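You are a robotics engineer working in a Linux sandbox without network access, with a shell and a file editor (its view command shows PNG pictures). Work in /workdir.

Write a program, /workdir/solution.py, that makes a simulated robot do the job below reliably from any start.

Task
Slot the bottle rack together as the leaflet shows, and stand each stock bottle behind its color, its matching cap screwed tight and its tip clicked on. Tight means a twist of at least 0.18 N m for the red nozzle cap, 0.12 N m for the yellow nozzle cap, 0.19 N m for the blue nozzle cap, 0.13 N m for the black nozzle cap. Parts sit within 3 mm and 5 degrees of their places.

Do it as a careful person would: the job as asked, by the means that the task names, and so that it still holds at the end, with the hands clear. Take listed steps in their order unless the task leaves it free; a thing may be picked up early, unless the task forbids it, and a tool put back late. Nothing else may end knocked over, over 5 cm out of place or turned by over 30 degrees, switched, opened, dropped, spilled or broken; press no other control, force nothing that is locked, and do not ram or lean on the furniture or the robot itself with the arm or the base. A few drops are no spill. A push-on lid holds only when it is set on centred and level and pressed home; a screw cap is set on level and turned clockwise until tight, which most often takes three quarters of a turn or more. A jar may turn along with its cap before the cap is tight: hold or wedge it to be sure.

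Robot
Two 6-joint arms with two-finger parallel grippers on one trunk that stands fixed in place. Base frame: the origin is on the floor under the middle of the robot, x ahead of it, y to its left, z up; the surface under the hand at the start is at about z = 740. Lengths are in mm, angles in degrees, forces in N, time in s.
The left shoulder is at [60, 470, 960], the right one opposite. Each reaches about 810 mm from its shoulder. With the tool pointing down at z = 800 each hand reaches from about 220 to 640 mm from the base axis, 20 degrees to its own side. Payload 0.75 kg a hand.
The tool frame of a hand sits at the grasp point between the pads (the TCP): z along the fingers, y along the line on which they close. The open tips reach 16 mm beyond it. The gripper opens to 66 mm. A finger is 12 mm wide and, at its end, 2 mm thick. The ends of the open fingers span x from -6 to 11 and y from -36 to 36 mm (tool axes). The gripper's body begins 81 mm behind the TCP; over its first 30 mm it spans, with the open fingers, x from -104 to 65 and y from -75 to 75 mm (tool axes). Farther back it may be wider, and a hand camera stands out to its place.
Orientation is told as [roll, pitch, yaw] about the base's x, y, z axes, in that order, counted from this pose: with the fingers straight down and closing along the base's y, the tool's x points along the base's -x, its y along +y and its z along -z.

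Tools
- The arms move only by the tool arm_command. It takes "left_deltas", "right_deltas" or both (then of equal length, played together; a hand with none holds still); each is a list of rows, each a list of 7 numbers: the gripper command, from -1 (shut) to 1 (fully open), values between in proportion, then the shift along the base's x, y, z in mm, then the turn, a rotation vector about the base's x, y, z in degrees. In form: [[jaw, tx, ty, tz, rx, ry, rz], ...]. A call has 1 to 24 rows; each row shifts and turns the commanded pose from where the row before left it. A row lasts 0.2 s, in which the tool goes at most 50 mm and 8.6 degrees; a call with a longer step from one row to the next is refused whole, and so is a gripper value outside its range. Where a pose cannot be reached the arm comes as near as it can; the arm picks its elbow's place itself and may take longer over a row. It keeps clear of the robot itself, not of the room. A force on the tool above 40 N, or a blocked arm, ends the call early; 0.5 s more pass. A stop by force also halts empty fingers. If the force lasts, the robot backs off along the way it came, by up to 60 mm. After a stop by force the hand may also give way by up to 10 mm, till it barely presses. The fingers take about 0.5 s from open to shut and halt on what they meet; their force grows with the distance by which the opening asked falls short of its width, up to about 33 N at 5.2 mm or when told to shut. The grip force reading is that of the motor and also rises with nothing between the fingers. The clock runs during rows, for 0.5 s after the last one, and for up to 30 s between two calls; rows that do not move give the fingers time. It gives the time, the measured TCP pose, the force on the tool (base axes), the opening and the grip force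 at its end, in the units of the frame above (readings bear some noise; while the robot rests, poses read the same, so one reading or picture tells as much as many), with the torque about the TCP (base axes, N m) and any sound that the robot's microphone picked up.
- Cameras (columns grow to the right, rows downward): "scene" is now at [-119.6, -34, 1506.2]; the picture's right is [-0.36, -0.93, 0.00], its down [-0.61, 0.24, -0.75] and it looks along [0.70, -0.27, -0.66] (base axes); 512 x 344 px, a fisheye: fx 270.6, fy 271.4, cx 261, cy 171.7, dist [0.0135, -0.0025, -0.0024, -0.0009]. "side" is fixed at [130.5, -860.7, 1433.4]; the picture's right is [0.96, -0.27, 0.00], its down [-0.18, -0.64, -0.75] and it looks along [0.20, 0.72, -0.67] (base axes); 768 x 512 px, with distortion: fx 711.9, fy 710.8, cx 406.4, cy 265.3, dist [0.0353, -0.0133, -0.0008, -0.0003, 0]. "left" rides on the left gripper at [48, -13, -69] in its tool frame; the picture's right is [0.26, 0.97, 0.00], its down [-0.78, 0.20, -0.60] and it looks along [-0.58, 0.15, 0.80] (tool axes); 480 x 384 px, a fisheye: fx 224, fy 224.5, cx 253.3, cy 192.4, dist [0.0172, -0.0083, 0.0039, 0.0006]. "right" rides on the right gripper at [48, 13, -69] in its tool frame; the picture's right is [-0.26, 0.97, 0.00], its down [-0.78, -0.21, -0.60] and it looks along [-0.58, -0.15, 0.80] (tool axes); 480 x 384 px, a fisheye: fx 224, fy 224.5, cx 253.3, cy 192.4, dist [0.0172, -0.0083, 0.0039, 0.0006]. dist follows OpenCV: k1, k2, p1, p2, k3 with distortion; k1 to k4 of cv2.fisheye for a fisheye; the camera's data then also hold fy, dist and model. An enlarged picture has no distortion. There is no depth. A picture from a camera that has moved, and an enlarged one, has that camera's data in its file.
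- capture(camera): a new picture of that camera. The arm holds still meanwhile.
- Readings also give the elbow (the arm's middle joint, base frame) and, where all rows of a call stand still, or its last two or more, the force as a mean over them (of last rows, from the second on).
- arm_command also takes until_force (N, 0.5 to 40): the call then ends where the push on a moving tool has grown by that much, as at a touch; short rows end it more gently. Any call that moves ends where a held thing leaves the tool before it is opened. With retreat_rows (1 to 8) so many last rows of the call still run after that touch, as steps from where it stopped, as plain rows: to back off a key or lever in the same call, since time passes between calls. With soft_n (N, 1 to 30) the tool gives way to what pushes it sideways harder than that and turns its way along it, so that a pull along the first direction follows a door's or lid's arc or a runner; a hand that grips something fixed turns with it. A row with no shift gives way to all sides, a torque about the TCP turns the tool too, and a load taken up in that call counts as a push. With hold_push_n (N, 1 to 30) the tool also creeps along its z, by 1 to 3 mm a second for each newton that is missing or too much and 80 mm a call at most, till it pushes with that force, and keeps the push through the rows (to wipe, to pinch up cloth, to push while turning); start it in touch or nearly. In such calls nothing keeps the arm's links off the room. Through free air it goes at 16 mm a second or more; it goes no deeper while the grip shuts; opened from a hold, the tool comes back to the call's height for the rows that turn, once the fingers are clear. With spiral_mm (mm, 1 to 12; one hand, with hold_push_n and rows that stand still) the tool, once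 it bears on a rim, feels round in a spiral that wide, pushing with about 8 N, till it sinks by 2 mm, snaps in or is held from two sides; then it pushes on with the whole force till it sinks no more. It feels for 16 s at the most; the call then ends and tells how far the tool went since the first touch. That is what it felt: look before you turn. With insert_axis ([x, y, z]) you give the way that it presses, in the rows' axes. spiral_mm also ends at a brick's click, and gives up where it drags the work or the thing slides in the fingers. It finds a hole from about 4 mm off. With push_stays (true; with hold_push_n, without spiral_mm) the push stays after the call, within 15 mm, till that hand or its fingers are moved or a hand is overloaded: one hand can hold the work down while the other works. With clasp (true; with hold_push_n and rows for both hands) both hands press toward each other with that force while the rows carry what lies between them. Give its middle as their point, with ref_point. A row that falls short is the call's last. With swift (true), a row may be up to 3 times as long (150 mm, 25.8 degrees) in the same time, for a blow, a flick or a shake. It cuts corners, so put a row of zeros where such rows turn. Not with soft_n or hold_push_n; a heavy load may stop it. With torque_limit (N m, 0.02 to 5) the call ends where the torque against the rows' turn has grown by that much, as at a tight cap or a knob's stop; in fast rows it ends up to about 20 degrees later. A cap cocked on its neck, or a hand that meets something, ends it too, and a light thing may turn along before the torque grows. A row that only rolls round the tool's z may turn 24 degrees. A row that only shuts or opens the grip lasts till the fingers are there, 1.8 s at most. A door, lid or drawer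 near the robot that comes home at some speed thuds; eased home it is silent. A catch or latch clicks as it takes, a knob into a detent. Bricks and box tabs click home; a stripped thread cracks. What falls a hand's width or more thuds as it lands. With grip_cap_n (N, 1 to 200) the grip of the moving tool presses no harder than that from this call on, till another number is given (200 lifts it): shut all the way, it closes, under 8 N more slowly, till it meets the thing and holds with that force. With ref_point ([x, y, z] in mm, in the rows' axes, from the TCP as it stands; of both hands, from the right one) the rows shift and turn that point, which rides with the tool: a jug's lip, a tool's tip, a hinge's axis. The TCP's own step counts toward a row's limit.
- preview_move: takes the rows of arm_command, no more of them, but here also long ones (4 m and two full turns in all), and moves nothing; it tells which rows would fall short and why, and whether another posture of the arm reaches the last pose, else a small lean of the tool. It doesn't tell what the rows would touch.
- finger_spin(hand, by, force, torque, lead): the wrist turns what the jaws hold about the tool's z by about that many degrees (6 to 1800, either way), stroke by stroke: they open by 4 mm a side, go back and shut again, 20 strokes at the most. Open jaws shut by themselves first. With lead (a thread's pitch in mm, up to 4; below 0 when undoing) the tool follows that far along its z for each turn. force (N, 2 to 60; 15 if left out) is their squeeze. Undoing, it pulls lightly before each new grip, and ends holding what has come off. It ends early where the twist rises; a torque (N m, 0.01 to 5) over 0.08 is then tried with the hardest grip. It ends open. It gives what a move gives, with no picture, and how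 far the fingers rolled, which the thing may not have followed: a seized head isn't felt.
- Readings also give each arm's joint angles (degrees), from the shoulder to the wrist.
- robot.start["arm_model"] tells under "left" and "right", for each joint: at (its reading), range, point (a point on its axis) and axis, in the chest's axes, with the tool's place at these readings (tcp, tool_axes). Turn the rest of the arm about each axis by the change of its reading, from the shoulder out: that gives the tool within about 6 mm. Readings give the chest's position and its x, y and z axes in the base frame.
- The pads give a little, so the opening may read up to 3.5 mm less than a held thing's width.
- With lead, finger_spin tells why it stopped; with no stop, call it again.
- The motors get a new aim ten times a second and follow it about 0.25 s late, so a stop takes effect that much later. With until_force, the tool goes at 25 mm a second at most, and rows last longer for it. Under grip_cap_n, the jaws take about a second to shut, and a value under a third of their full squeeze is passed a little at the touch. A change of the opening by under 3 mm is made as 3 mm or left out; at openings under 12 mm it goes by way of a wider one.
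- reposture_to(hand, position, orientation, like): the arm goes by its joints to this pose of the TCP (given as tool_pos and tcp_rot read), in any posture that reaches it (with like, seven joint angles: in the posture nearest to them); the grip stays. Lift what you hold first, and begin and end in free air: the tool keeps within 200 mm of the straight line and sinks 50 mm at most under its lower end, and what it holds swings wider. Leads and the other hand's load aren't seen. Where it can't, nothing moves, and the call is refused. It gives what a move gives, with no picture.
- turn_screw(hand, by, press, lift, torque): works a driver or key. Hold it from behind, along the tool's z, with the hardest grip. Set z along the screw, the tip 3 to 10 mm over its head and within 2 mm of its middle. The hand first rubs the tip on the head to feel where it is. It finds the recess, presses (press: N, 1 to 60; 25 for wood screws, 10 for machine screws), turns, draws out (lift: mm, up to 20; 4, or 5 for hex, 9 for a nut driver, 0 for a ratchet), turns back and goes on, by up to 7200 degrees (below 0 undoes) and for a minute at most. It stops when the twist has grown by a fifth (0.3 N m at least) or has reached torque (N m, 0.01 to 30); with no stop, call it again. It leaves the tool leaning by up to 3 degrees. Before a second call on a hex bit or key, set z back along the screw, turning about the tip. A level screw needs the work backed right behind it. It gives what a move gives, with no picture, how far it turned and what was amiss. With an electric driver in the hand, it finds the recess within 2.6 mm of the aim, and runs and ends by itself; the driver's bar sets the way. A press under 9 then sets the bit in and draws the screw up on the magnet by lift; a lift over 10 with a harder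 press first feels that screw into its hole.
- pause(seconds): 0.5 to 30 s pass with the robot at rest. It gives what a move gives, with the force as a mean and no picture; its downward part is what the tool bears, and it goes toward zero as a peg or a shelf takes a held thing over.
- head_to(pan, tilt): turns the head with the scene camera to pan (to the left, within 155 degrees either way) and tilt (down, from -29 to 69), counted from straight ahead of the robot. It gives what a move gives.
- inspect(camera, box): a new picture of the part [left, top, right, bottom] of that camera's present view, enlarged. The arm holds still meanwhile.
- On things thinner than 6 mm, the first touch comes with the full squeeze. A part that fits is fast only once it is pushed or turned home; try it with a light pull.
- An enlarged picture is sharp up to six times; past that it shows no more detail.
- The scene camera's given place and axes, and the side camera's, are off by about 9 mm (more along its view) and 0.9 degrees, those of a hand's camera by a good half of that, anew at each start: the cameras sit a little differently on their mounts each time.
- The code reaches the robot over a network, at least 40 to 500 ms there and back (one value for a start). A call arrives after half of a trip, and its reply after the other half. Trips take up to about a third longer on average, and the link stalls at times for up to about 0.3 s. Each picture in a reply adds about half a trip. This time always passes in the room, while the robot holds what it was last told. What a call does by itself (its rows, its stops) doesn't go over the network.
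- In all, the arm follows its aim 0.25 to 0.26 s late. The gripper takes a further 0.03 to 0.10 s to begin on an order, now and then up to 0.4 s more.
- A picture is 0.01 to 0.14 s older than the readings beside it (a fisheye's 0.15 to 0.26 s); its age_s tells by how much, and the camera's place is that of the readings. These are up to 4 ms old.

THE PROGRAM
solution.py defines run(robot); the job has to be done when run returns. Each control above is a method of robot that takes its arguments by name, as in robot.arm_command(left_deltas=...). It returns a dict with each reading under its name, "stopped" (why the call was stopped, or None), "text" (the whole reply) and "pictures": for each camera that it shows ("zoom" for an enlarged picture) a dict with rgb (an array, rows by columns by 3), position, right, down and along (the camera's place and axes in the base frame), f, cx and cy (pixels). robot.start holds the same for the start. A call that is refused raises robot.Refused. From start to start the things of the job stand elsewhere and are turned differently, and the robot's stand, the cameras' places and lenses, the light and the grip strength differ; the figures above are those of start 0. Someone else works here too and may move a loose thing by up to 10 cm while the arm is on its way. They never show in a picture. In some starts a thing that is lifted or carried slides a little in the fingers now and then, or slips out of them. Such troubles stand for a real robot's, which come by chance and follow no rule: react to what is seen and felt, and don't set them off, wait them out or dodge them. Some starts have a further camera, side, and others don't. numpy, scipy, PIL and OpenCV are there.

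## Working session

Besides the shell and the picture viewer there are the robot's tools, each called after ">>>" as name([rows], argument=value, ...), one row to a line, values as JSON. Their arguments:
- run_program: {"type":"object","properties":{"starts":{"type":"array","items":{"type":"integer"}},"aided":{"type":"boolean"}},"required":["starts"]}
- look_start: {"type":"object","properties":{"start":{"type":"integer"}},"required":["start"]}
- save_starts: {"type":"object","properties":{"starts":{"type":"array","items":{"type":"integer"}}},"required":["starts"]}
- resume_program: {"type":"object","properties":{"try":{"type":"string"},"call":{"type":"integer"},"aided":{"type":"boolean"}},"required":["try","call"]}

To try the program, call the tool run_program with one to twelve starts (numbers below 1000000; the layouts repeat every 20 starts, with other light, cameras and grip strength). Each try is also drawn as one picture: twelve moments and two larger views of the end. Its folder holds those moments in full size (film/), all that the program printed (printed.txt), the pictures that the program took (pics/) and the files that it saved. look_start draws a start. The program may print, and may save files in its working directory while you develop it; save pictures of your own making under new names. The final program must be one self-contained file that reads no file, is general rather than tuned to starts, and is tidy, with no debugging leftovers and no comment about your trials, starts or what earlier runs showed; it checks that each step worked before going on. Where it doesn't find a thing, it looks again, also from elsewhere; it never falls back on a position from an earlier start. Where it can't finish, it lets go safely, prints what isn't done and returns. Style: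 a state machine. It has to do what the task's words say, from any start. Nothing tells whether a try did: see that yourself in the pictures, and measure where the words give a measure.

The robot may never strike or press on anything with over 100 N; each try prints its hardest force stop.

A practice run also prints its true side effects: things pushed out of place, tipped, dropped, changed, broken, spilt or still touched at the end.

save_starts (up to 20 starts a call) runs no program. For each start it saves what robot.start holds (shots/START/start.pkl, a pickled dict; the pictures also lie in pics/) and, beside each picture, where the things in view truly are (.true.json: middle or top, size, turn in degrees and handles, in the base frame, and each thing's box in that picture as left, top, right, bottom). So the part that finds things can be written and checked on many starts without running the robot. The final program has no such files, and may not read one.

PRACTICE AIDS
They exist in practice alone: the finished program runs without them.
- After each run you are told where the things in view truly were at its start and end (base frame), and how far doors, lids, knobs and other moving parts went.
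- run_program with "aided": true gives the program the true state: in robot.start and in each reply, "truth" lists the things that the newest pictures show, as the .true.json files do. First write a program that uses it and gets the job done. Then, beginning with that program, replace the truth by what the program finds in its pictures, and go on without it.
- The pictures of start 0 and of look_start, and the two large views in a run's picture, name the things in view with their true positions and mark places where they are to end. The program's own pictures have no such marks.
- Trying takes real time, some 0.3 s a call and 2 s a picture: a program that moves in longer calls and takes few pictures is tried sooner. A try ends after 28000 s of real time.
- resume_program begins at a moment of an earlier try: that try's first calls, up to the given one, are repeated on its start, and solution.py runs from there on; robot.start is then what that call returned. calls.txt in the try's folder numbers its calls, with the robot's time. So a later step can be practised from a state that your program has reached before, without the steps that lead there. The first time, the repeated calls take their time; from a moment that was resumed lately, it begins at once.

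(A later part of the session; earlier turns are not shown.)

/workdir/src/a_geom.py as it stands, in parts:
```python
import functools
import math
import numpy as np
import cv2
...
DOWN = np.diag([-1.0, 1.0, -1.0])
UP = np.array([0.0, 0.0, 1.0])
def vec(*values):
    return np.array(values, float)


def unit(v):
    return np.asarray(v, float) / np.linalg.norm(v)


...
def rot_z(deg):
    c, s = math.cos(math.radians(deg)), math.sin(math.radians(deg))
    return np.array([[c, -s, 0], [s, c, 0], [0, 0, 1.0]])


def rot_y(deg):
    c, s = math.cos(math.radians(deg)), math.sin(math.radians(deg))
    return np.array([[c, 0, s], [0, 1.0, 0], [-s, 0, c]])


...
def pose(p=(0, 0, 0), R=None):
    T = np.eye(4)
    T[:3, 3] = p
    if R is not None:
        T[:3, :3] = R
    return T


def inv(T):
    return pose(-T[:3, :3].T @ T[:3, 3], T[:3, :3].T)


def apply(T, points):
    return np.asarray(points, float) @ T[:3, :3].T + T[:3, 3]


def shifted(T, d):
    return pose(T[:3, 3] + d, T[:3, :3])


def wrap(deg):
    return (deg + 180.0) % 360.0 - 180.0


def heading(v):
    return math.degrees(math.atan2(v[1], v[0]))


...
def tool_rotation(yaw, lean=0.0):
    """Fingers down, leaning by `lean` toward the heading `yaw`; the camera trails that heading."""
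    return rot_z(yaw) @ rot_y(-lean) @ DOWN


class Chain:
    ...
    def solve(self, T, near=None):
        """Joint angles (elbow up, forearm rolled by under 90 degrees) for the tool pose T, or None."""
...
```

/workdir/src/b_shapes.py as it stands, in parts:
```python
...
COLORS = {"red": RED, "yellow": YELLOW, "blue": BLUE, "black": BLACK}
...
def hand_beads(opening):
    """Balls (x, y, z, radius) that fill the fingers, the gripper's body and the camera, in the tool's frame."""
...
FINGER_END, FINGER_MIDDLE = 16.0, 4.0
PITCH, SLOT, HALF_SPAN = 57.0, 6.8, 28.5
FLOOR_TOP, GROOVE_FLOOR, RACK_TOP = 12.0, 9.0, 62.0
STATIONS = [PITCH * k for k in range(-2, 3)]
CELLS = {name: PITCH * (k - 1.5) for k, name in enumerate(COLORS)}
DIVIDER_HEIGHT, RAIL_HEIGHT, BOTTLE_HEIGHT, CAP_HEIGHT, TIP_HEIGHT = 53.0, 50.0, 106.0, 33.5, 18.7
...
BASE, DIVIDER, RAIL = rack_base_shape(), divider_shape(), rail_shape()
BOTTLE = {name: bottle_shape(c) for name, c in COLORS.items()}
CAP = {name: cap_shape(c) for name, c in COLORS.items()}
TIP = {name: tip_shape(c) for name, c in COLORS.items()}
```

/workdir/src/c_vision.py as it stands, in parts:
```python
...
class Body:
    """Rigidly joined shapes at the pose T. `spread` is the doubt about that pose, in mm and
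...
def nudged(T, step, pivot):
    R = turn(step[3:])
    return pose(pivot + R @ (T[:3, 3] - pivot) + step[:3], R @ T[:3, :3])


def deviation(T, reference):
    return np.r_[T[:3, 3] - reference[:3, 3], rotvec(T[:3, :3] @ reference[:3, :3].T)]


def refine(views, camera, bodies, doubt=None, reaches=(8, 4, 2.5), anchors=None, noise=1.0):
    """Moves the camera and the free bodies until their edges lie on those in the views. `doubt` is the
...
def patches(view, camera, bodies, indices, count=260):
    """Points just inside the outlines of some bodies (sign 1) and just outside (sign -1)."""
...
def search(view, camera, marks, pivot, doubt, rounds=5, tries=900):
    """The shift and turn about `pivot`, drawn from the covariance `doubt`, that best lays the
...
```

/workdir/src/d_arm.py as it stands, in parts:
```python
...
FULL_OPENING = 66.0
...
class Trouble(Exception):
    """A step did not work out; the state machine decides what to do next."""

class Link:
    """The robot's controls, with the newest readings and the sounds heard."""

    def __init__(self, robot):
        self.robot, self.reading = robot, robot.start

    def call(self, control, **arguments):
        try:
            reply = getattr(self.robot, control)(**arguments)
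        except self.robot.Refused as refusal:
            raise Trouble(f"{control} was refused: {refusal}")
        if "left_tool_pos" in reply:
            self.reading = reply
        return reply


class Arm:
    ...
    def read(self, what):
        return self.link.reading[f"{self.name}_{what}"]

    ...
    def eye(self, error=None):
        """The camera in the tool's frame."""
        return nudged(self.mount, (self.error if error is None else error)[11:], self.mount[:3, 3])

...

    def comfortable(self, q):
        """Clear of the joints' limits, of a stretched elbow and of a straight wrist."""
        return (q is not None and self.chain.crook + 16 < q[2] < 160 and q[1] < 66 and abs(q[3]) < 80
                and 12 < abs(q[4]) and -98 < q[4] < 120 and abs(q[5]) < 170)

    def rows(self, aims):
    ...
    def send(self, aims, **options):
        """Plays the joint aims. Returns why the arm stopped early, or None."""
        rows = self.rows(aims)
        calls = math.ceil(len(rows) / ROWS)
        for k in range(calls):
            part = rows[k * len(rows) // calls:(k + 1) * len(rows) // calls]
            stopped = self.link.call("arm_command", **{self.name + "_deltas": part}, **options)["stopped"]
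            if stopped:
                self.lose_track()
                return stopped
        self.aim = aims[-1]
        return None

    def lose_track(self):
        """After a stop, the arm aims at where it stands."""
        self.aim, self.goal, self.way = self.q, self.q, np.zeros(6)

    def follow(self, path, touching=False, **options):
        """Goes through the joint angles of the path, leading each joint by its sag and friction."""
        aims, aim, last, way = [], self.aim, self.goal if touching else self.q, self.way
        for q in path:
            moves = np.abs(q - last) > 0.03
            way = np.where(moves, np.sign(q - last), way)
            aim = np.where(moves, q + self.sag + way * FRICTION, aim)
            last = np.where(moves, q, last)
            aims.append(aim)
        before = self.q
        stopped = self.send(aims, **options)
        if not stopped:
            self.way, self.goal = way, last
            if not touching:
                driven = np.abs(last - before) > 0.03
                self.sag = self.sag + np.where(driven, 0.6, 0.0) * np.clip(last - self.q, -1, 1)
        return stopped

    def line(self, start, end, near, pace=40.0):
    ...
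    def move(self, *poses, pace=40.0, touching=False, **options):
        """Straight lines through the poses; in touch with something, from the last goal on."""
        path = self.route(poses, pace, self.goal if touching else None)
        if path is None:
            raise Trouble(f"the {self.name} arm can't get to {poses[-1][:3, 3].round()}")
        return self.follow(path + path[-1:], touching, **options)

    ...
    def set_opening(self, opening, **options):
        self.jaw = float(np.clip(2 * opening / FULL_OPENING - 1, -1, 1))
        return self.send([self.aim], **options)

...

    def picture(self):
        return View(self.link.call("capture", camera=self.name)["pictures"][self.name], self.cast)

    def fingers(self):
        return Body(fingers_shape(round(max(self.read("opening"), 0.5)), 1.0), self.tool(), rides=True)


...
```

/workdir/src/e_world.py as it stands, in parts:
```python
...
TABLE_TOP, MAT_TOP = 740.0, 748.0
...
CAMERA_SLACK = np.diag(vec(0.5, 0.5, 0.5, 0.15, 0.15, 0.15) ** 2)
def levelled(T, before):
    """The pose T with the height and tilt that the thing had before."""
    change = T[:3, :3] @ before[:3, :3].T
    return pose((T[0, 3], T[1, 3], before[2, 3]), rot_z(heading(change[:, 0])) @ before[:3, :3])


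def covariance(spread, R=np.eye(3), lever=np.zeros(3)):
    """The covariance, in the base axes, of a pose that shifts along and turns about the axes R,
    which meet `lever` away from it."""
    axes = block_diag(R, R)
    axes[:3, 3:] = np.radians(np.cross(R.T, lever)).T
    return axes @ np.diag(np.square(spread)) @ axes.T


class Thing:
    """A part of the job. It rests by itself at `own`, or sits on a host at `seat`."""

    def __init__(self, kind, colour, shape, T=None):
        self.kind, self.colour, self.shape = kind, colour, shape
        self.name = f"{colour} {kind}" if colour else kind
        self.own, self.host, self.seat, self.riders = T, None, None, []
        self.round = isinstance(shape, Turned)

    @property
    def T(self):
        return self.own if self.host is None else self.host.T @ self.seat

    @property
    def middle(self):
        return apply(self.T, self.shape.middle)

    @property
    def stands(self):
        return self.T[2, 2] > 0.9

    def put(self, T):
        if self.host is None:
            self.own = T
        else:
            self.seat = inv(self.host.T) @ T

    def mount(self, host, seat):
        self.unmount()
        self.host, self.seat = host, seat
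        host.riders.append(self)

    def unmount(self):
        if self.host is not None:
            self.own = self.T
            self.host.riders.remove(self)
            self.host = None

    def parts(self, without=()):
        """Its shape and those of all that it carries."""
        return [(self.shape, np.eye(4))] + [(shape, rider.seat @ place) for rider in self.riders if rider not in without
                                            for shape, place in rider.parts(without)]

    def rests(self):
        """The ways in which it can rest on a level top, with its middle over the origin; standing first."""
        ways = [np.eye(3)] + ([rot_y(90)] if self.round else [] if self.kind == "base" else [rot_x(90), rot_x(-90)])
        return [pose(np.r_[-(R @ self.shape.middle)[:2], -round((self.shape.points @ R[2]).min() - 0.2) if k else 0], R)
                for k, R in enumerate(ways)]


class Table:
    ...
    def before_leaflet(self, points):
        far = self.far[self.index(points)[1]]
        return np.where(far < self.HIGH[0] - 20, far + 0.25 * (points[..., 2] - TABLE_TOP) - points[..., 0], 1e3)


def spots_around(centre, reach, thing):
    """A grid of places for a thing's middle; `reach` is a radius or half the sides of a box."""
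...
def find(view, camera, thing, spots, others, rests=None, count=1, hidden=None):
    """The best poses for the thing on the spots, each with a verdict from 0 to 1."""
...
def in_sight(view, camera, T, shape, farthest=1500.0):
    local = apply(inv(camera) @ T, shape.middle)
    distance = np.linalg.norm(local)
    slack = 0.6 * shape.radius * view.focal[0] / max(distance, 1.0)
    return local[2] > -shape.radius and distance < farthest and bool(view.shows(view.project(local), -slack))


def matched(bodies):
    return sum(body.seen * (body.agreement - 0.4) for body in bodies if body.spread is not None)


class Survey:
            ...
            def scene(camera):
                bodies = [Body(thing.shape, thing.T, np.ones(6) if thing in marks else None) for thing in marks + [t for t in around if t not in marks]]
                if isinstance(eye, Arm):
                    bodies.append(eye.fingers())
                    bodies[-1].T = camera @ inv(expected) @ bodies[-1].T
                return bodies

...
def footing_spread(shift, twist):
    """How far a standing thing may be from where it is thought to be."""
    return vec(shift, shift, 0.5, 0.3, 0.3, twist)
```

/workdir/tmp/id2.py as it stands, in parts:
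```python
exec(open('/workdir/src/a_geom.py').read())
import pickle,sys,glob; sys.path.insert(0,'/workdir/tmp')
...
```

View /workdir/tmp/s1.png

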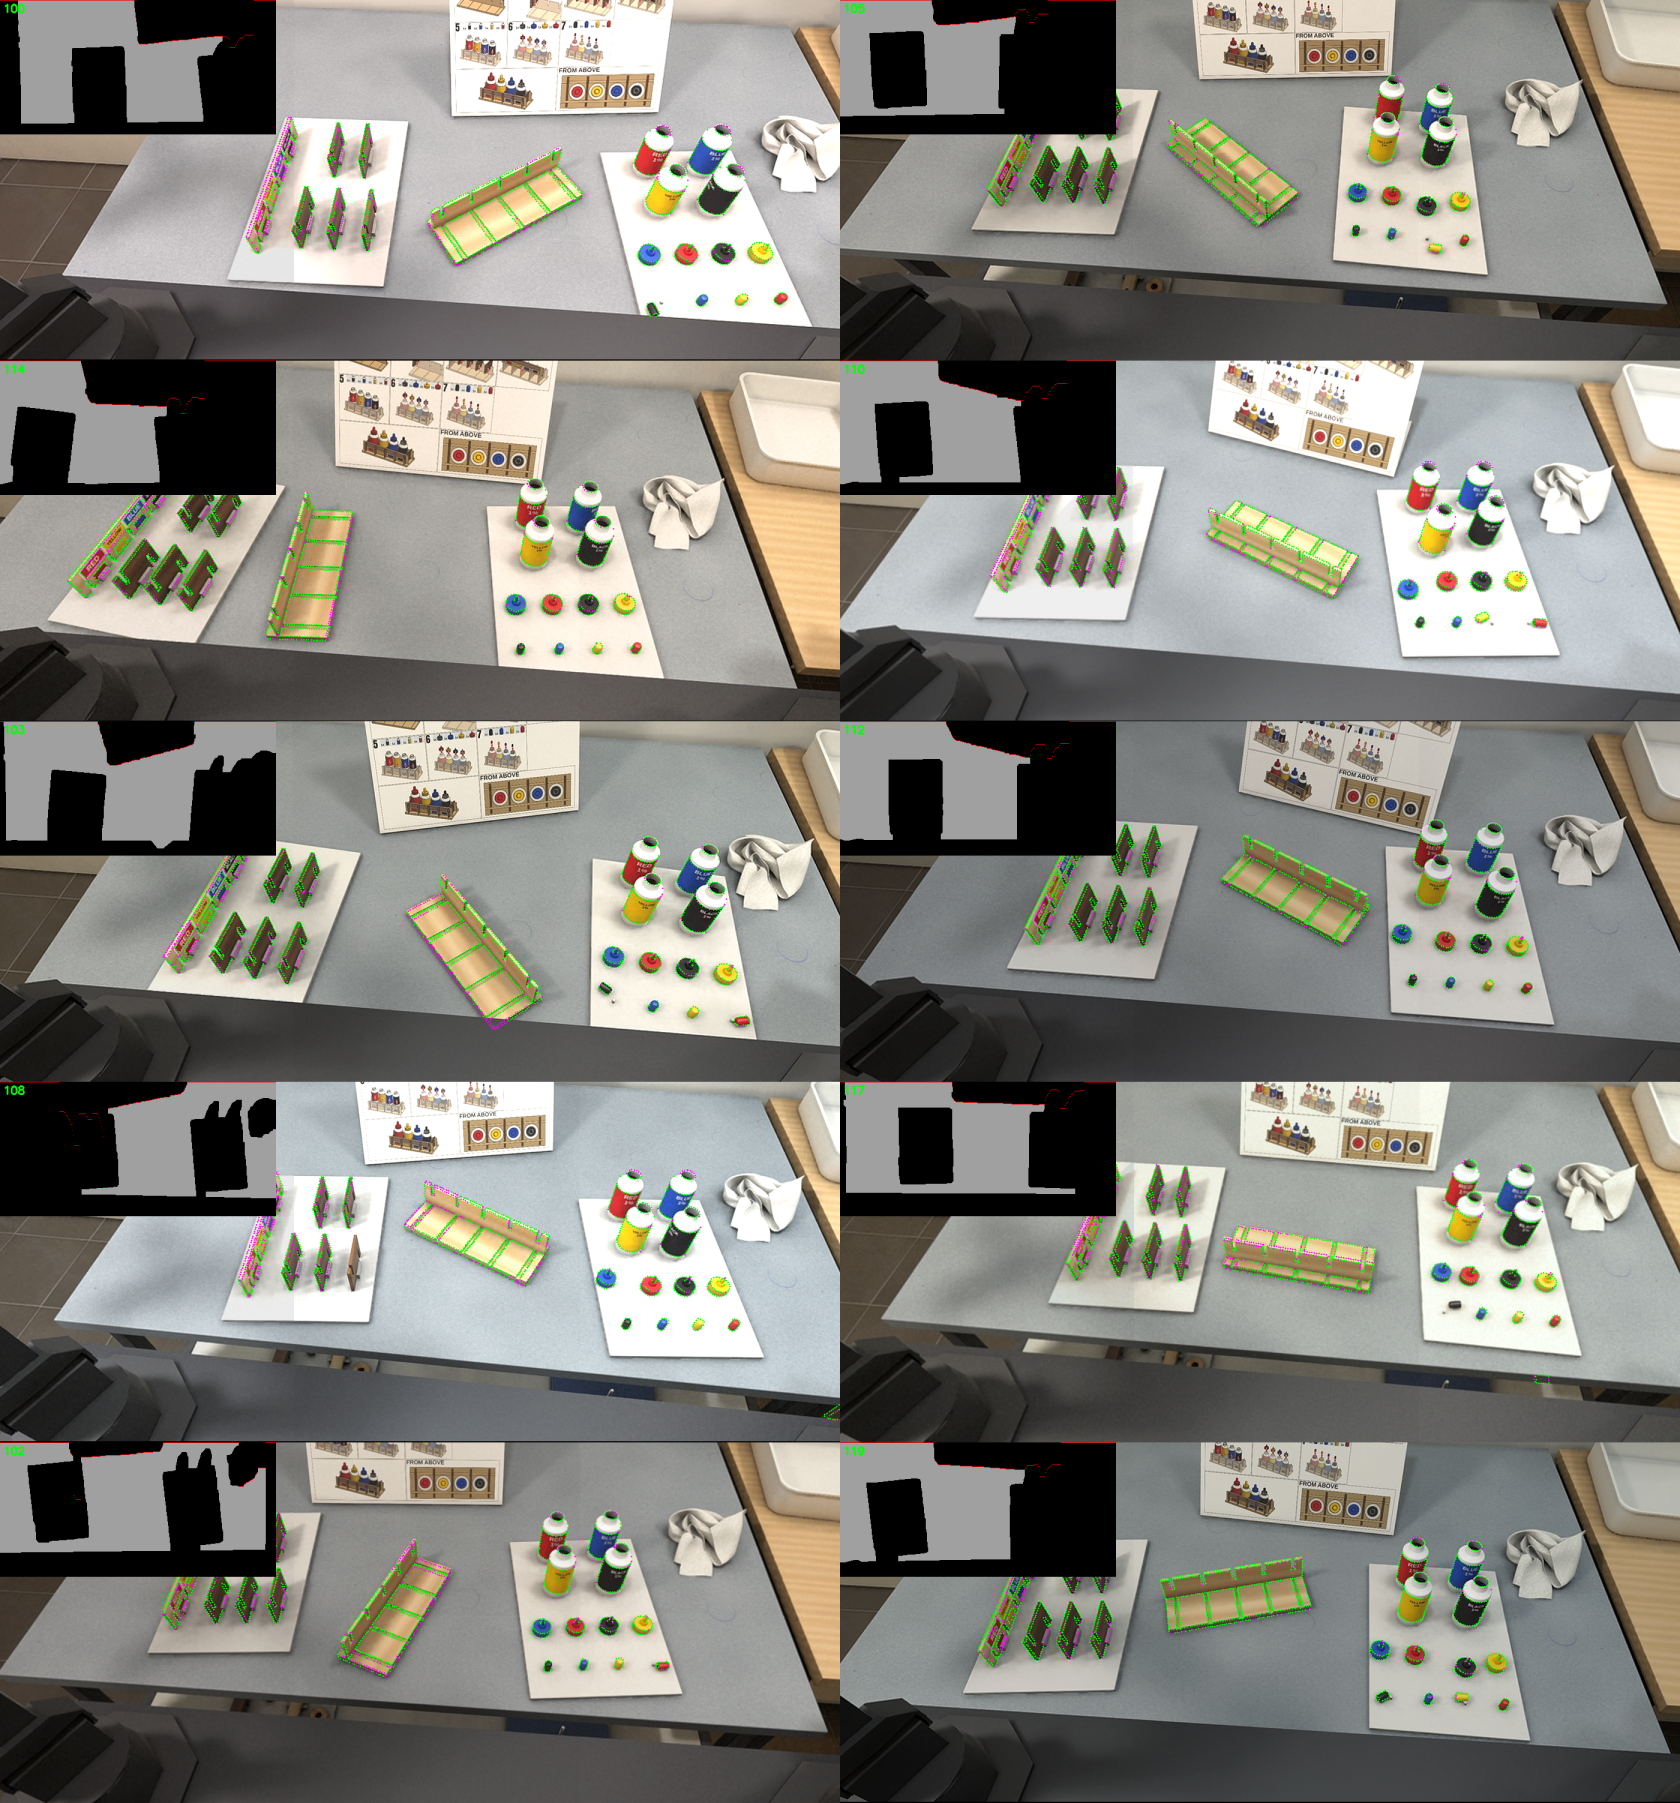

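```bash
cd /workdir; python3 - <<'E'
import re
p='src/a_geom.py'; s=open(p).read()
s=s.replace("import functools\nimport math\n","import collections\nimport enum\nimport functools\nimport itertools\nimport math\n")
open(p,'w').write(s)

p='src/d_arm.py'; s=open(p).read()
s=s.replace('''    def comfortable(self, q):
        """Clear of the joints' limits, of a stretched elbow and of a straight wrist."""
        return (q is not None and self.chain.crook + 16 < q[2] < 160 and q[1] < 66 and abs(q[3]) < 80
                and 12 < abs(q[4]) and -98 < q[4] < 120 and abs(q[5]) < 170)
''','''    def strain(self, q):
        """A cost that grows toward the joints' limits, a stretched elbow and a straight wrist."""
        if q is None:
            return math.inf
        bend = q[2] - self.chain.crook
        if not (16 < bend and q[2] < 160 and q[1] < 66 and abs(q[3]) < 85 and 14 < q[4] < 120 and abs(q[5]) < 165):
            return math.inf
        return (0.5 * (max(0, 42 - bend) + max(0, q[2] - 140) + max(0, 35 - q[4]) + max(0, q[4] - 108))
                + 0.08 * abs(q[3]) + 0.02 * abs(q[5]))
''')
s=s.replace('''        """Plays the joint aims. Returns why the arm stopped early, or None."""''','''        """Plays the joint aims."""''')
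s=s.replace('''                self.lose_track()
                return stopped
        self.aim = aims[-1]
        return None

    def lose_track(self):
        """After a stop, the arm aims at where it stands."""
        self.aim, self.goal, self.way = self.q, self.q, np.zeros(6)
''','''                self.aim, self.goal, self.way = self.q, self.q, np.zeros(6)
                raise Trouble(f"the {self.name} arm was stopped: {stopped}")
        self.aim = aims[-1]
''')
s=s.replace('''        stopped = self.send(aims, **options)
        if not stopped:
            self.way, self.goal = way, last
            if not touching:
                driven = np.abs(last - before) > 0.03
                self.sag = self.sag + np.where(driven, 0.6, 0.0) * np.clip(last - self.q, -1, 1)
        return stopped
''','''        self.send(aims, **options)
        self.way, self.goal = way, last
        if not touching:
            driven = np.abs(last - before) > 0.03
            self.sag = self.sag + np.where(driven, 0.6, 0.0) * np.clip(last - self.q, -1, 1)
''')
s=s.replace("        return self.follow(path + path[-1:], touching, **options)","        self.follow(path + path[-1:], touching, **options)")
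s=s.replace("        return self.send([self.aim], **options)","        self.send([self.aim], **options)")
s=s.replace('''    def picture(self):
''','''    @property
    def load(self):
        """The pose of the thing in the hand."""
        return self.tool() @ self.grip

    def picture(self):
''')
s=s.replace('''class Link:''','''class Lost(Trouble):
    """A thing is not where it was thought to be."""

    def __init__(self, thing):
        super().__init__(f"the {thing.name} is not where it was")
        self.thing = thing


class Link:''')
s=s.replace('''        if "left_tool_pos" in reply:
            self.reading = reply
''','''        if "left_tool_pos" in reply:
            self.reading = reply
        heard(self, control, reply)  # dev
''')
open(p,'w').write(s)

p='src/e_world.py'; s=open(p).read()
s=s.replace('''    def __init__(self, kind, colour, shape, T=None):
        self.kind, self.colour, self.shape = kind, colour, shape
        self.name = f"{colour} {kind}" if colour else kind
        self.own, self.host, self.seat, self.riders = T, None, None, []
        self.round = isinstance(shape, Turned)
''','''    def __init__(self, kind, colour, shape):
        self.kind, self.colour, self.shape = kind, colour, shape
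        self.name = f"{colour} {kind}" if colour else kind
        self.round = isinstance(shape, Turned)
        self.own = self.resting = self.host = self.seat = self.last_seen = None
        self.riders, self.fast = [], False
''')
s=s.replace('''    def put(self, T):
        if self.host is None:
            self.own = T
        else:
            self.seat = inv(self.host.T) @ T

    def mount(self, host, seat):
        self.unmount()
        self.host, self.seat = host, seat
        host.riders.append(self)

    def unmount(self):
        if self.host is not None:
            self.own = self.T
            self.host.riders.remove(self)
            self.host = None
''','''    @property
    def known(self):
        return self.host.known if self.host else self.own is not None

    @property
    def lineage(self):
        """What carries it, from the table up, and itself."""
        return (self.host.lineage if self.host else []) + [self]

    def put(self, T):
        if self.host is None:
            self.own = T
        else:
            self.seat = inv(self.host.T) @ T

    def rest(self, T):
        self.forget()
        self.own = self.resting = T

    def mount(self, host, seat):
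        self.forget()
        self.host, self.seat = host, seat
        host.riders.append(self)

    def forget(self):
        if self.known:
            self.last_seen = self.middle
        if self.host is not None:
            self.host.riders.remove(self)
        self.own, self.host, self.fast = None, None, False

    def lookalikes(self):
        """Poses that are easily taken for the present one."""
        if self.host is None and (self.kind == "divider" or self.round and not self.stands):
            return [nudged(self.T, vec(0, 0, 0, 0, 0, 180), self.middle)]
        return []
''')
open(p,'w').write(s)
E
cat > src/f_scene.py <<'E'


HEAD_SPAN = (170, -560), (780, 760)
CHEST_FRONT = 125.0
GRIP_SPREAD, SLID_SPREAD = vec(1.0, 0.3, 1.0, 0.5, 1.5, 0.5), vec(4, 0.4, 5, 1, 10, 1)
SEAT_SPREAD = {"divider": vec(1, 1, 3, 1.5, 1.5, 1), "rail": vec(1, 1, 3, 1.5, 1.5, 1), "bottle": vec(1.5, 1.5, 0.7, 0.7, 0.7, 0.1),
               "cap": vec(0.7, 0.7, 3, 3, 3, 0.1), "tip": vec(0.5, 0.5, 3, 3, 3, 0.1)}


def convincing(body):
    return body.seen >= 12 and body.agreement > 0.5


class Scene:
    """The parts of the job and the table that they stand on."""

    def __init__(self):
        self.base, self.rail = Thing("base", None, BASE), Thing("rail", None, RAIL)
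        self.dividers = [Thing("divider", None, DIVIDER) for _ in STATIONS]
        self.bottles, self.caps, self.tips = ({colour: Thing(kind, colour, shapes[colour]) for colour in COLORS}
                                              for kind, shapes in (("bottle", BOTTLE), ("cap", CAP), ("tip", TIP)))
        self.things = [self.base, *self.dividers, self.rail, *self.bottles.values(), *self.caps.values(), *self.tips.values()]
        self.table = None

    @property
    def known(self):
        return [thing for thing in self.things if thing.known]

    def bodies(self, apart=()):
        """A body for each thing that can move by itself or is listed, with what it carries."""
        units = [thing for thing in self.known if thing.host is None or thing.kind == "bottle" or thing in apart]
        return {thing: Body(thing.parts(units), thing.T) for thing in units}

    def clearance(self, balls, without=()):
        """The least gap from the balls to the table, and that to everything else."""
        centres, radii = balls[:, :3], balls[:, 3]
        gap = min((self.table.before_leaflet(centres) - radii).min(), (centres[:, 0] - radii).min() - CHEST_FRONT)
        for thing in self.known:
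            if thing not in without:
                near = np.linalg.norm(centres - thing.middle, axis=1) - radii < thing.shape.radius + min(gap, 40)
                if near.any():
                    gap = min(gap, (thing.shape.gap(apply(inv(thing.T), centres[near])) - radii[near]).min())
        return (centres[:, 2] - radii - self.table.floor(centres)).min(), gap

    def spot(self, view, camera, things, centres, reach, least, others=(), rests=slice(None)):
        """Looks in one view for things of one shape around the centres; those found come to rest there."""
        first = things[0]
        spots = spots_around(np.mean(centres, 0), np.ptp(centres, axis=0)[:2] / 2 + reach, first)
        if np.isscalar(reach):
            spots = spots[np.linalg.norm(spots[:, None] - np.array(centres)[:, :2], axis=2).min(1) < reach]
        spots = np.c_[spots, np.full(len(spots), TABLE_TOP if first.kind == "base" else MAT_TOP)]
        if self.table is not None and first.kind != "base":
            spots[:, 2] = self.table.floor(spots)
            spots = spots[self.table.before_leaflet(spots) > 0]
        found = find(view, camera, first, spots, [*self.bodies().values(), *others], first.rests()[rests], len(things))
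        note("spot", first.name, [(round(v, 2), T[:3, 3].round().tolist(), round(T[2, 2])) for v, T in found])  # dev
        for thing, (verdict, T) in zip(things, found):
            if verdict > least:
                thing.rest(T)
        return all(thing.known for thing in things)

    def look(self, arm, *targets, shift=2.5):
        """Measures the targets, what carries them and the thing in the hand, all as the hand sees them.
        Returns those of them that the picture does not bear out."""
        view = arm.picture()
        expected, tool = arm.camera(view), arm.tool()
        chain = list(dict.fromkeys(thing for target in targets for thing in target.lineage))
        for thing in chain:
            if thing.host is None:
                thing.own = levelled(thing.own, thing.resting)
        doubt = self.joint_doubt(chain, shift)

        def attempt(starts, grip, spread, wide=False):
            units = self.bodies(chain)
            free = [units.pop(thing) for thing in chain]
            anchors = [expected] + [body.T for body in free]
            for body, T in zip(free, starts):
                body.T, body.spread = T, np.ones(6)
            joint = doubt
            if arm.held:
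                free.append(Body(arm.held.parts(), tool @ grip, np.ones(6), rides=True))
                anchors.append(free[-1].T)
                joint = block_diag(doubt, covariance(spread, tool[:3, :3], tool[:3, :3] @ (grip[:3, 3] - PAD)))
            bodies = free + [body for thing, body in units.items() if in_sight(view, expected, thing.T, thing.shape, 450)] + [arm.fingers()]
            if wide:
                groups = [(range(len(chain)), covariance(footing_spread(8, 4)))] if chain else []
                for group, wander in groups + ([([len(chain)], joint[-6:, -6:])] if arm.held else []):
                    pivot = bodies[group[0]].T[:3, 3]
                    step, _ = search(view, expected, patches(view, expected, bodies, group), pivot, wander)
                    for k in group:
                        anchors[k + 1] = bodies[k].T = nudged(bodies[k].T, step, pivot)
            else:
                anchors[1:len(chain) + 1] = starts
            camera, _ = refine([view], expected, bodies, joint, (10, 6, 4, 2.5), anchors)
            return camera, bodies, free

        fits = [attempt([thing.T for thing in chain], arm.grip, GRIP_SPREAD)]
        if len(chain) == 1:
            fits += [attempt([T], arm.grip, GRIP_SPREAD) for T in chain[0].lookalikes()]
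        camera, bodies, free = max(fits, key=lambda fit: matched(fit[2]))
        if any(body.agreement < 0.7 for body in free if body.seen):
            fits.append(attempt([body.T for body in free[:len(chain)]] if convincing(free[0]) else [thing.T for thing in chain],
                                arm.grip, SLID_SPREAD, wide=True))
            if matched(fits[-1][2]) > matched(free) + 8:
                camera, bodies, free = fits[-1]
        seen(self, arm, view, camera, expected, bodies, chain, free, fits)  # dev
        for thing, body in zip(chain, free):
            if convincing(body) or any(convincing(b) for t, b in zip(chain, free) if thing in t.lineage):
                thing.put(expected @ inv(camera) @ body.T)
        if arm.held and convincing(free[-1]):
            arm.grip = arm.eye() @ inv(camera) @ free[-1].T
        return [thing for thing, body in zip(chain + [arm.held], free) if not convincing(body)]

    @staticmethod
    def joint_doubt(chain, shift):
        """The covariance of the camera and of things that move along with what carries them."""
        spreads = [covariance(SEAT_SPREAD[thing.kind] if thing.host else footing_spread(shift, shift / 2)) for thing in chain]
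        links = np.eye(6 * len(chain))
        for (i, thing), (j, host) in itertools.product(enumerate(chain), repeat=2):
            if host in thing.lineage[:-1]:
                links[6 * i:6 * i + 6, 6 * j:6 * j + 6] = np.eye(6)
                links[6 * i:6 * i + 3, 6 * j + 3:6 * j + 6] = np.radians(np.cross(np.eye(3), thing.T[:3, 3] - host.T[:3, 3])).T
        return block_diag(2 * CAMERA_SLACK, links @ block_diag(*spreads) @ links.T) if chain else 2 * CAMERA_SLACK

    def confirm(self, arm, target, shift=2.5):
        if target in self.look(arm, target, shift=shift):
            raise Lost(target)
E
cat > src/g_plan.py <<'E'


# ---------------------------------------------------------------- planning

PAD = vec(FINGER_MIDDLE, 0, 8)
# For each kind: its width between the pads, the opening around it, and how far it is lifted to come free.
WIDTH = {"base": 6.0, "divider": 6.0, "rail": 6.0, "bottle": 46.8, "cap": 32.4, "tip": 12.5}
OPENING = {"base": 26.0, "divider": 24.0, "rail": 24.0, "bottle": 66.0, "cap": 48.0, "tip": 28.0}
ENTRY = {"base": 12.0, "divider": 75.0, "rail": 75.0, "bottle": 68.0, "cap": 30.0, "tip": 32.0}
Plan = collections.namedtuple("Plan", "cost arm grip spin goal")


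def hand_balls(T, opening):
    """The hand's balls at the tool pose T, the more generous the farther from the fingers' ends."""
    beads = hand_beads(round(opening))
    return np.c_[apply(T, beads[:, :3]), beads[:, 3] + 0.05 * (FINGER_END - beads[:, 2])]


def load_balls(T, shape):
    points = apply(T, shape.points[::max(1, len(shape.points) // 150)])
    return np.c_[points, np.zeros(len(points))]


def pinch(point, R, depth):
    """The pose, in the tool's frame, of a thing whose `point` lies between the pads, `depth` from their ends."""
    return inv(pose(point, R) @ pose((-FINGER_MIDDLE, 0, depth - FINGER_END)))


def grips(thing):
    """The ways to hold a thing, each with a cost."""
    if thing.round:
        height, depth = {"bottle": (72, 12), "cap": (7.5, 5), "tip": (12, 6)}[thing.kind]
        leans = (0, 15, 25, 32, 40) if thing.stands else (0, 20, 35, 45, 50, 55, 60, 70, 90)
        return [(0.12 * abs(lean) + 2 * (lean < 0), pinch((0, 0, height), tool_rotation(0, lean), depth))
                for lean in sorted({*leans, *(-lean for lean in leans)})]
    places = {"base": [(x, HALF_SPAN, RACK_TOP - 8, 0.06 * abs(x)) for x in (-85.5, -28.5, 28.5, 85.5)],
              "divider": [(11, 0, DIVIDER_HEIGHT - 7, 0)],
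              "rail": [(x, 0, RAIL_HEIGHT - 8, 0) for x in (-26, 26)]}[thing.kind]
    return [(cost + 0.4 * abs(lean), pinch(point, tool_rotation(yaw, lean), 12 if thing.kind != "divider" else 10))
            for *point, cost in places for yaw in (0, 180) for lean in (0, -12, 12, -24, 24)]


def spins(thing, T):
    """The turns about its own axis after which a thing at T can be taken with level jaws."""
    if not thing.round:
        return [np.eye(4)]
    if T[2, 2] > 0.99:
        return [pose(R=rot_z(angle)) for angle in range(0, 360, 15)]
    return [pose(R=rot_z(heading(T[2, :2]) + angle)) for angle in (0, 180)]


class Planner:
    """Chooses grasps, places and paths that the arms can manage without touching anything."""

    def __init__(self, scene):
        self.scene = scene

    def awkwardness(self, arm, T, rise, opening, without=()):
        """A cost for coming down by `rise` to the tool pose T."""
        q = arm.solve(T)
        cost = max(arm.strain(q), arm.strain(arm.solve(shifted(T, UP * rise), q)) / 2) if arm.strain(q) < math.inf else math.inf
        if cost < math.inf:
            floor, gap = self.scene.clearance(hand_balls(T, opening), without)
            cost = cost + 1.5 * max(0, 6 - gap) if min(floor, gap) > 0.3 else math.inf
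        return cost

    def off_the_floor(self, T, grip):
        """The grip on a thing at T, moved up until the fingers' ends are clear of what it rests on."""
        tool = T @ inv(grip)
        ends = apply(tool, [(x, 0, FINGER_END) for x in (-1, 9)])
        return inv(shifted(tool, UP * max(0, self.scene.table.floor(T[:3, 3]) + 2 - ends[:, 2].min()))) @ T

    def grasp(self, thing, goals, arms):
        """The cheapest way for one of the arms to take the thing and bring it to one of the goals, or None."""
        opening, best = OPENING[thing.kind], None
        for arm, (cost, nominal) in itertools.product(arms, sorted(grips(thing), key=lambda item: item[0])):
            if best is not None and cost > best.cost:
                continue
            takes = []
            for spin in spins(thing, thing.T):
                grip = self.off_the_floor(thing.T @ spin, nominal)
                takes.append((self.awkwardness(arm, thing.T @ spin @ inv(grip), 45, opening), grip, spin))
            taking, grip, spin = min(takes, key=lambda item: item[0])
            if taking < math.inf:
                placing, goal = self.placing(arm, thing, grip, goals)
                if cost + taking + placing < (best.cost if best else math.inf):
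                    best = Plan(cost + taking + placing, arm, grip, spin, goal)
        return best

    def placing(self, arm, thing, grip, goals):
        """The cost and pose of the handiest goal for a thing held with that grip."""
        opening = min(OPENING[thing.kind], WIDTH[thing.kind] + 12)
        choices = [goal @ spin for goal in goals for spin in spins(thing, goal)]
        return min(((self.awkwardness(arm, T @ inv(grip), ENTRY[thing.kind], opening, [thing]), T) for T in choices),
                   key=lambda item: item[0])

    def gap_at(self, arm, q):
        T = arm.tool(q)
        balls = hand_balls(T, max(arm.read("opening"), (arm.jaw + 1) * FULL_OPENING / 2))
        if arm.held:
            balls = np.vstack([balls, load_balls(T @ arm.grip, arm.held.shape)])
        return min(self.scene.clearance(balls))

    def raised(self, arm, q, height):
        """Joint angles with the tool lifted to that height, drawn toward the shoulder if need be."""
        T = arm.tool(q)
        if T[2, 3] > height - 5:
            return q
        inward = unit((arm.chain.shoulder - T[:3, 3]) * (1, 1, 0))
        for pull in range(0, 200, 15):
            higher = arm.solve(shifted(T, UP * (height - T[2, 3]) + pull * inward), q)
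            if arm.strain(higher) < math.inf:
                return higher
        return q - (0, math.degrees((height - T[2, 3]) / 500), 0, 0, 0, 0)

    def travel(self, arm, T):
        """Takes the tool to T by the joints, as high over the things as it has to."""
        start, end = arm.q, arm.solve(T)
        if end is None:
            raise Trouble(f"the {arm.name} arm can't reach {T[:3, 3].round()}")
        needed = min(22.0, self.gap_at(arm, start) - 1.5, self.gap_at(arm, end) - 1.5)
        low = min(arm.tool()[2, 3], T[2, 3])
        for height in low + np.arange(0, 330, 30):
            corners = [start, self.raised(arm, start, height), self.raised(arm, end, height), end]
            if all(self.passable(arm, a, b, needed) for a, b in zip(corners, corners[1:])):
                path = [q for before, q in zip(corners, corners[1:]) if np.abs(q - before).max() > 0.01 for _ in range(2)]
                return arm.follow(path or [end])
        raise Trouble(f"the {arm.name} arm finds no free way to {T[:3, 3].round()}")

    def passable(self, arm, first, last, needed):
        """Whether the way keeps that far from things, and farther away from its ends."""
        length = np.abs((last - first) * (10, 10, 8, 4, 4, 2.5)).max()
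        return all(self.gap_at(arm, first + (last - first) * share) > needed for share in np.arange(1, int(length / 20) + 1) * 20 / (length + 1e-9))

    def vantage(self, arm, point, distance, spin=0.0, lean=0.0, toward=0.0):
        """A free tool pose from which the hand's camera looks down on the point, or None."""
        bearing = heading(point - arm.chain.shoulder)
        for further, reach in itertools.product((0, 40), (0, 15, -15, 30)):
            R = rot_z(bearing) @ rot_y(-reach) @ rot_z(toward) @ rot_y(-lean) @ rot_z(spin - toward) @ DOWN
            T = pose(point - 30 * R[:, 0] - (distance + further) * R[:, 2], R)
            if arm.strain(arm.solve(T)) < 20 and min(self.scene.clearance(hand_balls(T, FULL_OPENING))) > 25:
                return T
        return None

    def rack_costs(self, x, y, yaw, left, right):
        """How badly the rack would stand at these places: the left arm has to reach straight down on all
        of it, the right one has to reach its cells, and it needs bare table."""
        def spots(local):
            flat = (x + 1j * y)[..., None] + np.exp(1j * np.radians(yaw))[..., None] * (np.array(local) @ (1, 1j))
            return np.stack([flat.real, flat.imag, np.full(flat.shape, TABLE_TOP)], -1)

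        def farthest(local, arm):
            return np.linalg.norm((spots(local) - arm.chain.shoulder)[..., :2], axis=-1).max(-1)

        table, cells = self.scene.table, [(x, 0) for x in CELLS.values()]
        room = table.room(spots([(x, y) for x in np.linspace(-132, 132, 7) for y in (-48, 0, 48)])).min(-1)
        ahead = table.before_leaflet(spots([(x, 0) for x in STATIONS])).min(-1)
        outward = np.degrees(np.arctan2(y - left.chain.shoulder[1], x - left.chain.shoulder[0]))
        askew = np.abs(wrap(2 * (yaw + 90 - outward))) / 2
        return (0.3 * np.maximum(0, farthest(cells, right) - 600) + 1.5 * np.maximum(0, farthest(cells, right) - 700)
                + 1.0 * np.maximum(0, farthest([(x, 0) for x in STATIONS], left) - 550)
                + 3.0 * np.maximum(0, farthest(cells, left) - 555) + 0.4 * askew
                + 2.0 * np.maximum(0, 14 - room) + 200 * (room < 1) + 1.0 * np.maximum(0, 95 - ahead))

    def rack_places(self, left, right):
        """Poses for the rack's base with their costs, best first."""
        x, y, yaw = np.meshgrid(np.arange(260.0, 640, 10), np.arange(-120.0, 320, 10), np.arange(0.0, 360, 7.5))
        costs = self.rack_costs(x, y, yaw, left, right)
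        turning = np.abs(wrap(yaw - heading(self.scene.base.T[:3, 0])))
        places = []
        for k in np.argsort(costs + 0.02 * turning, axis=None)[:3000]:
            T = pose((x.flat[k], y.flat[k], TABLE_TOP), rot_z(yaw.flat[k]))
            if all(np.linalg.norm(deviation(T, U) * (1, 1, 1, 2, 2, 2)) > 28 for _, U in places):
                places.append((costs.flat[k], T))
            if len(places) == 16:
                break
        return places

    def sweep(self, start, end):
        """Poses by which the base, lifted a little, gets from start to end clear of the other things; or None."""
        base = self.scene.base
        turning = wrap(heading(end[:3, 0]) - heading(start[:3, 0]))
        middle = (start[:3, 3] + end[:3, 3]) / 2
        riders = [thing for thing in self.scene.known if base in thing.lineage]
        for detour in [(0, 0)] + [(r * math.cos(a), r * math.sin(a)) for r in (30, 60) for a in np.arange(8) * math.pi / 4]:
            poses = [pose(start[:3, 3] * (1 - s) ** 2 + (middle + 2 * vec(*detour, 0)) * 2 * s * (1 - s) + end[:3, 3] * s ** 2 + UP * ENTRY["base"],
                          rot_z(turning * s) @ start[:3, :3]) for s in np.linspace(0, 1, 13)]
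            gaps = [self.scene.clearance(load_balls(T, BASE), riders)[1] for T in poses]
            if min(gaps) > min(15, gaps[0] - 2, gaps[-1] - 2):
                return poses
        return None
E
```

```text
(no output)
```

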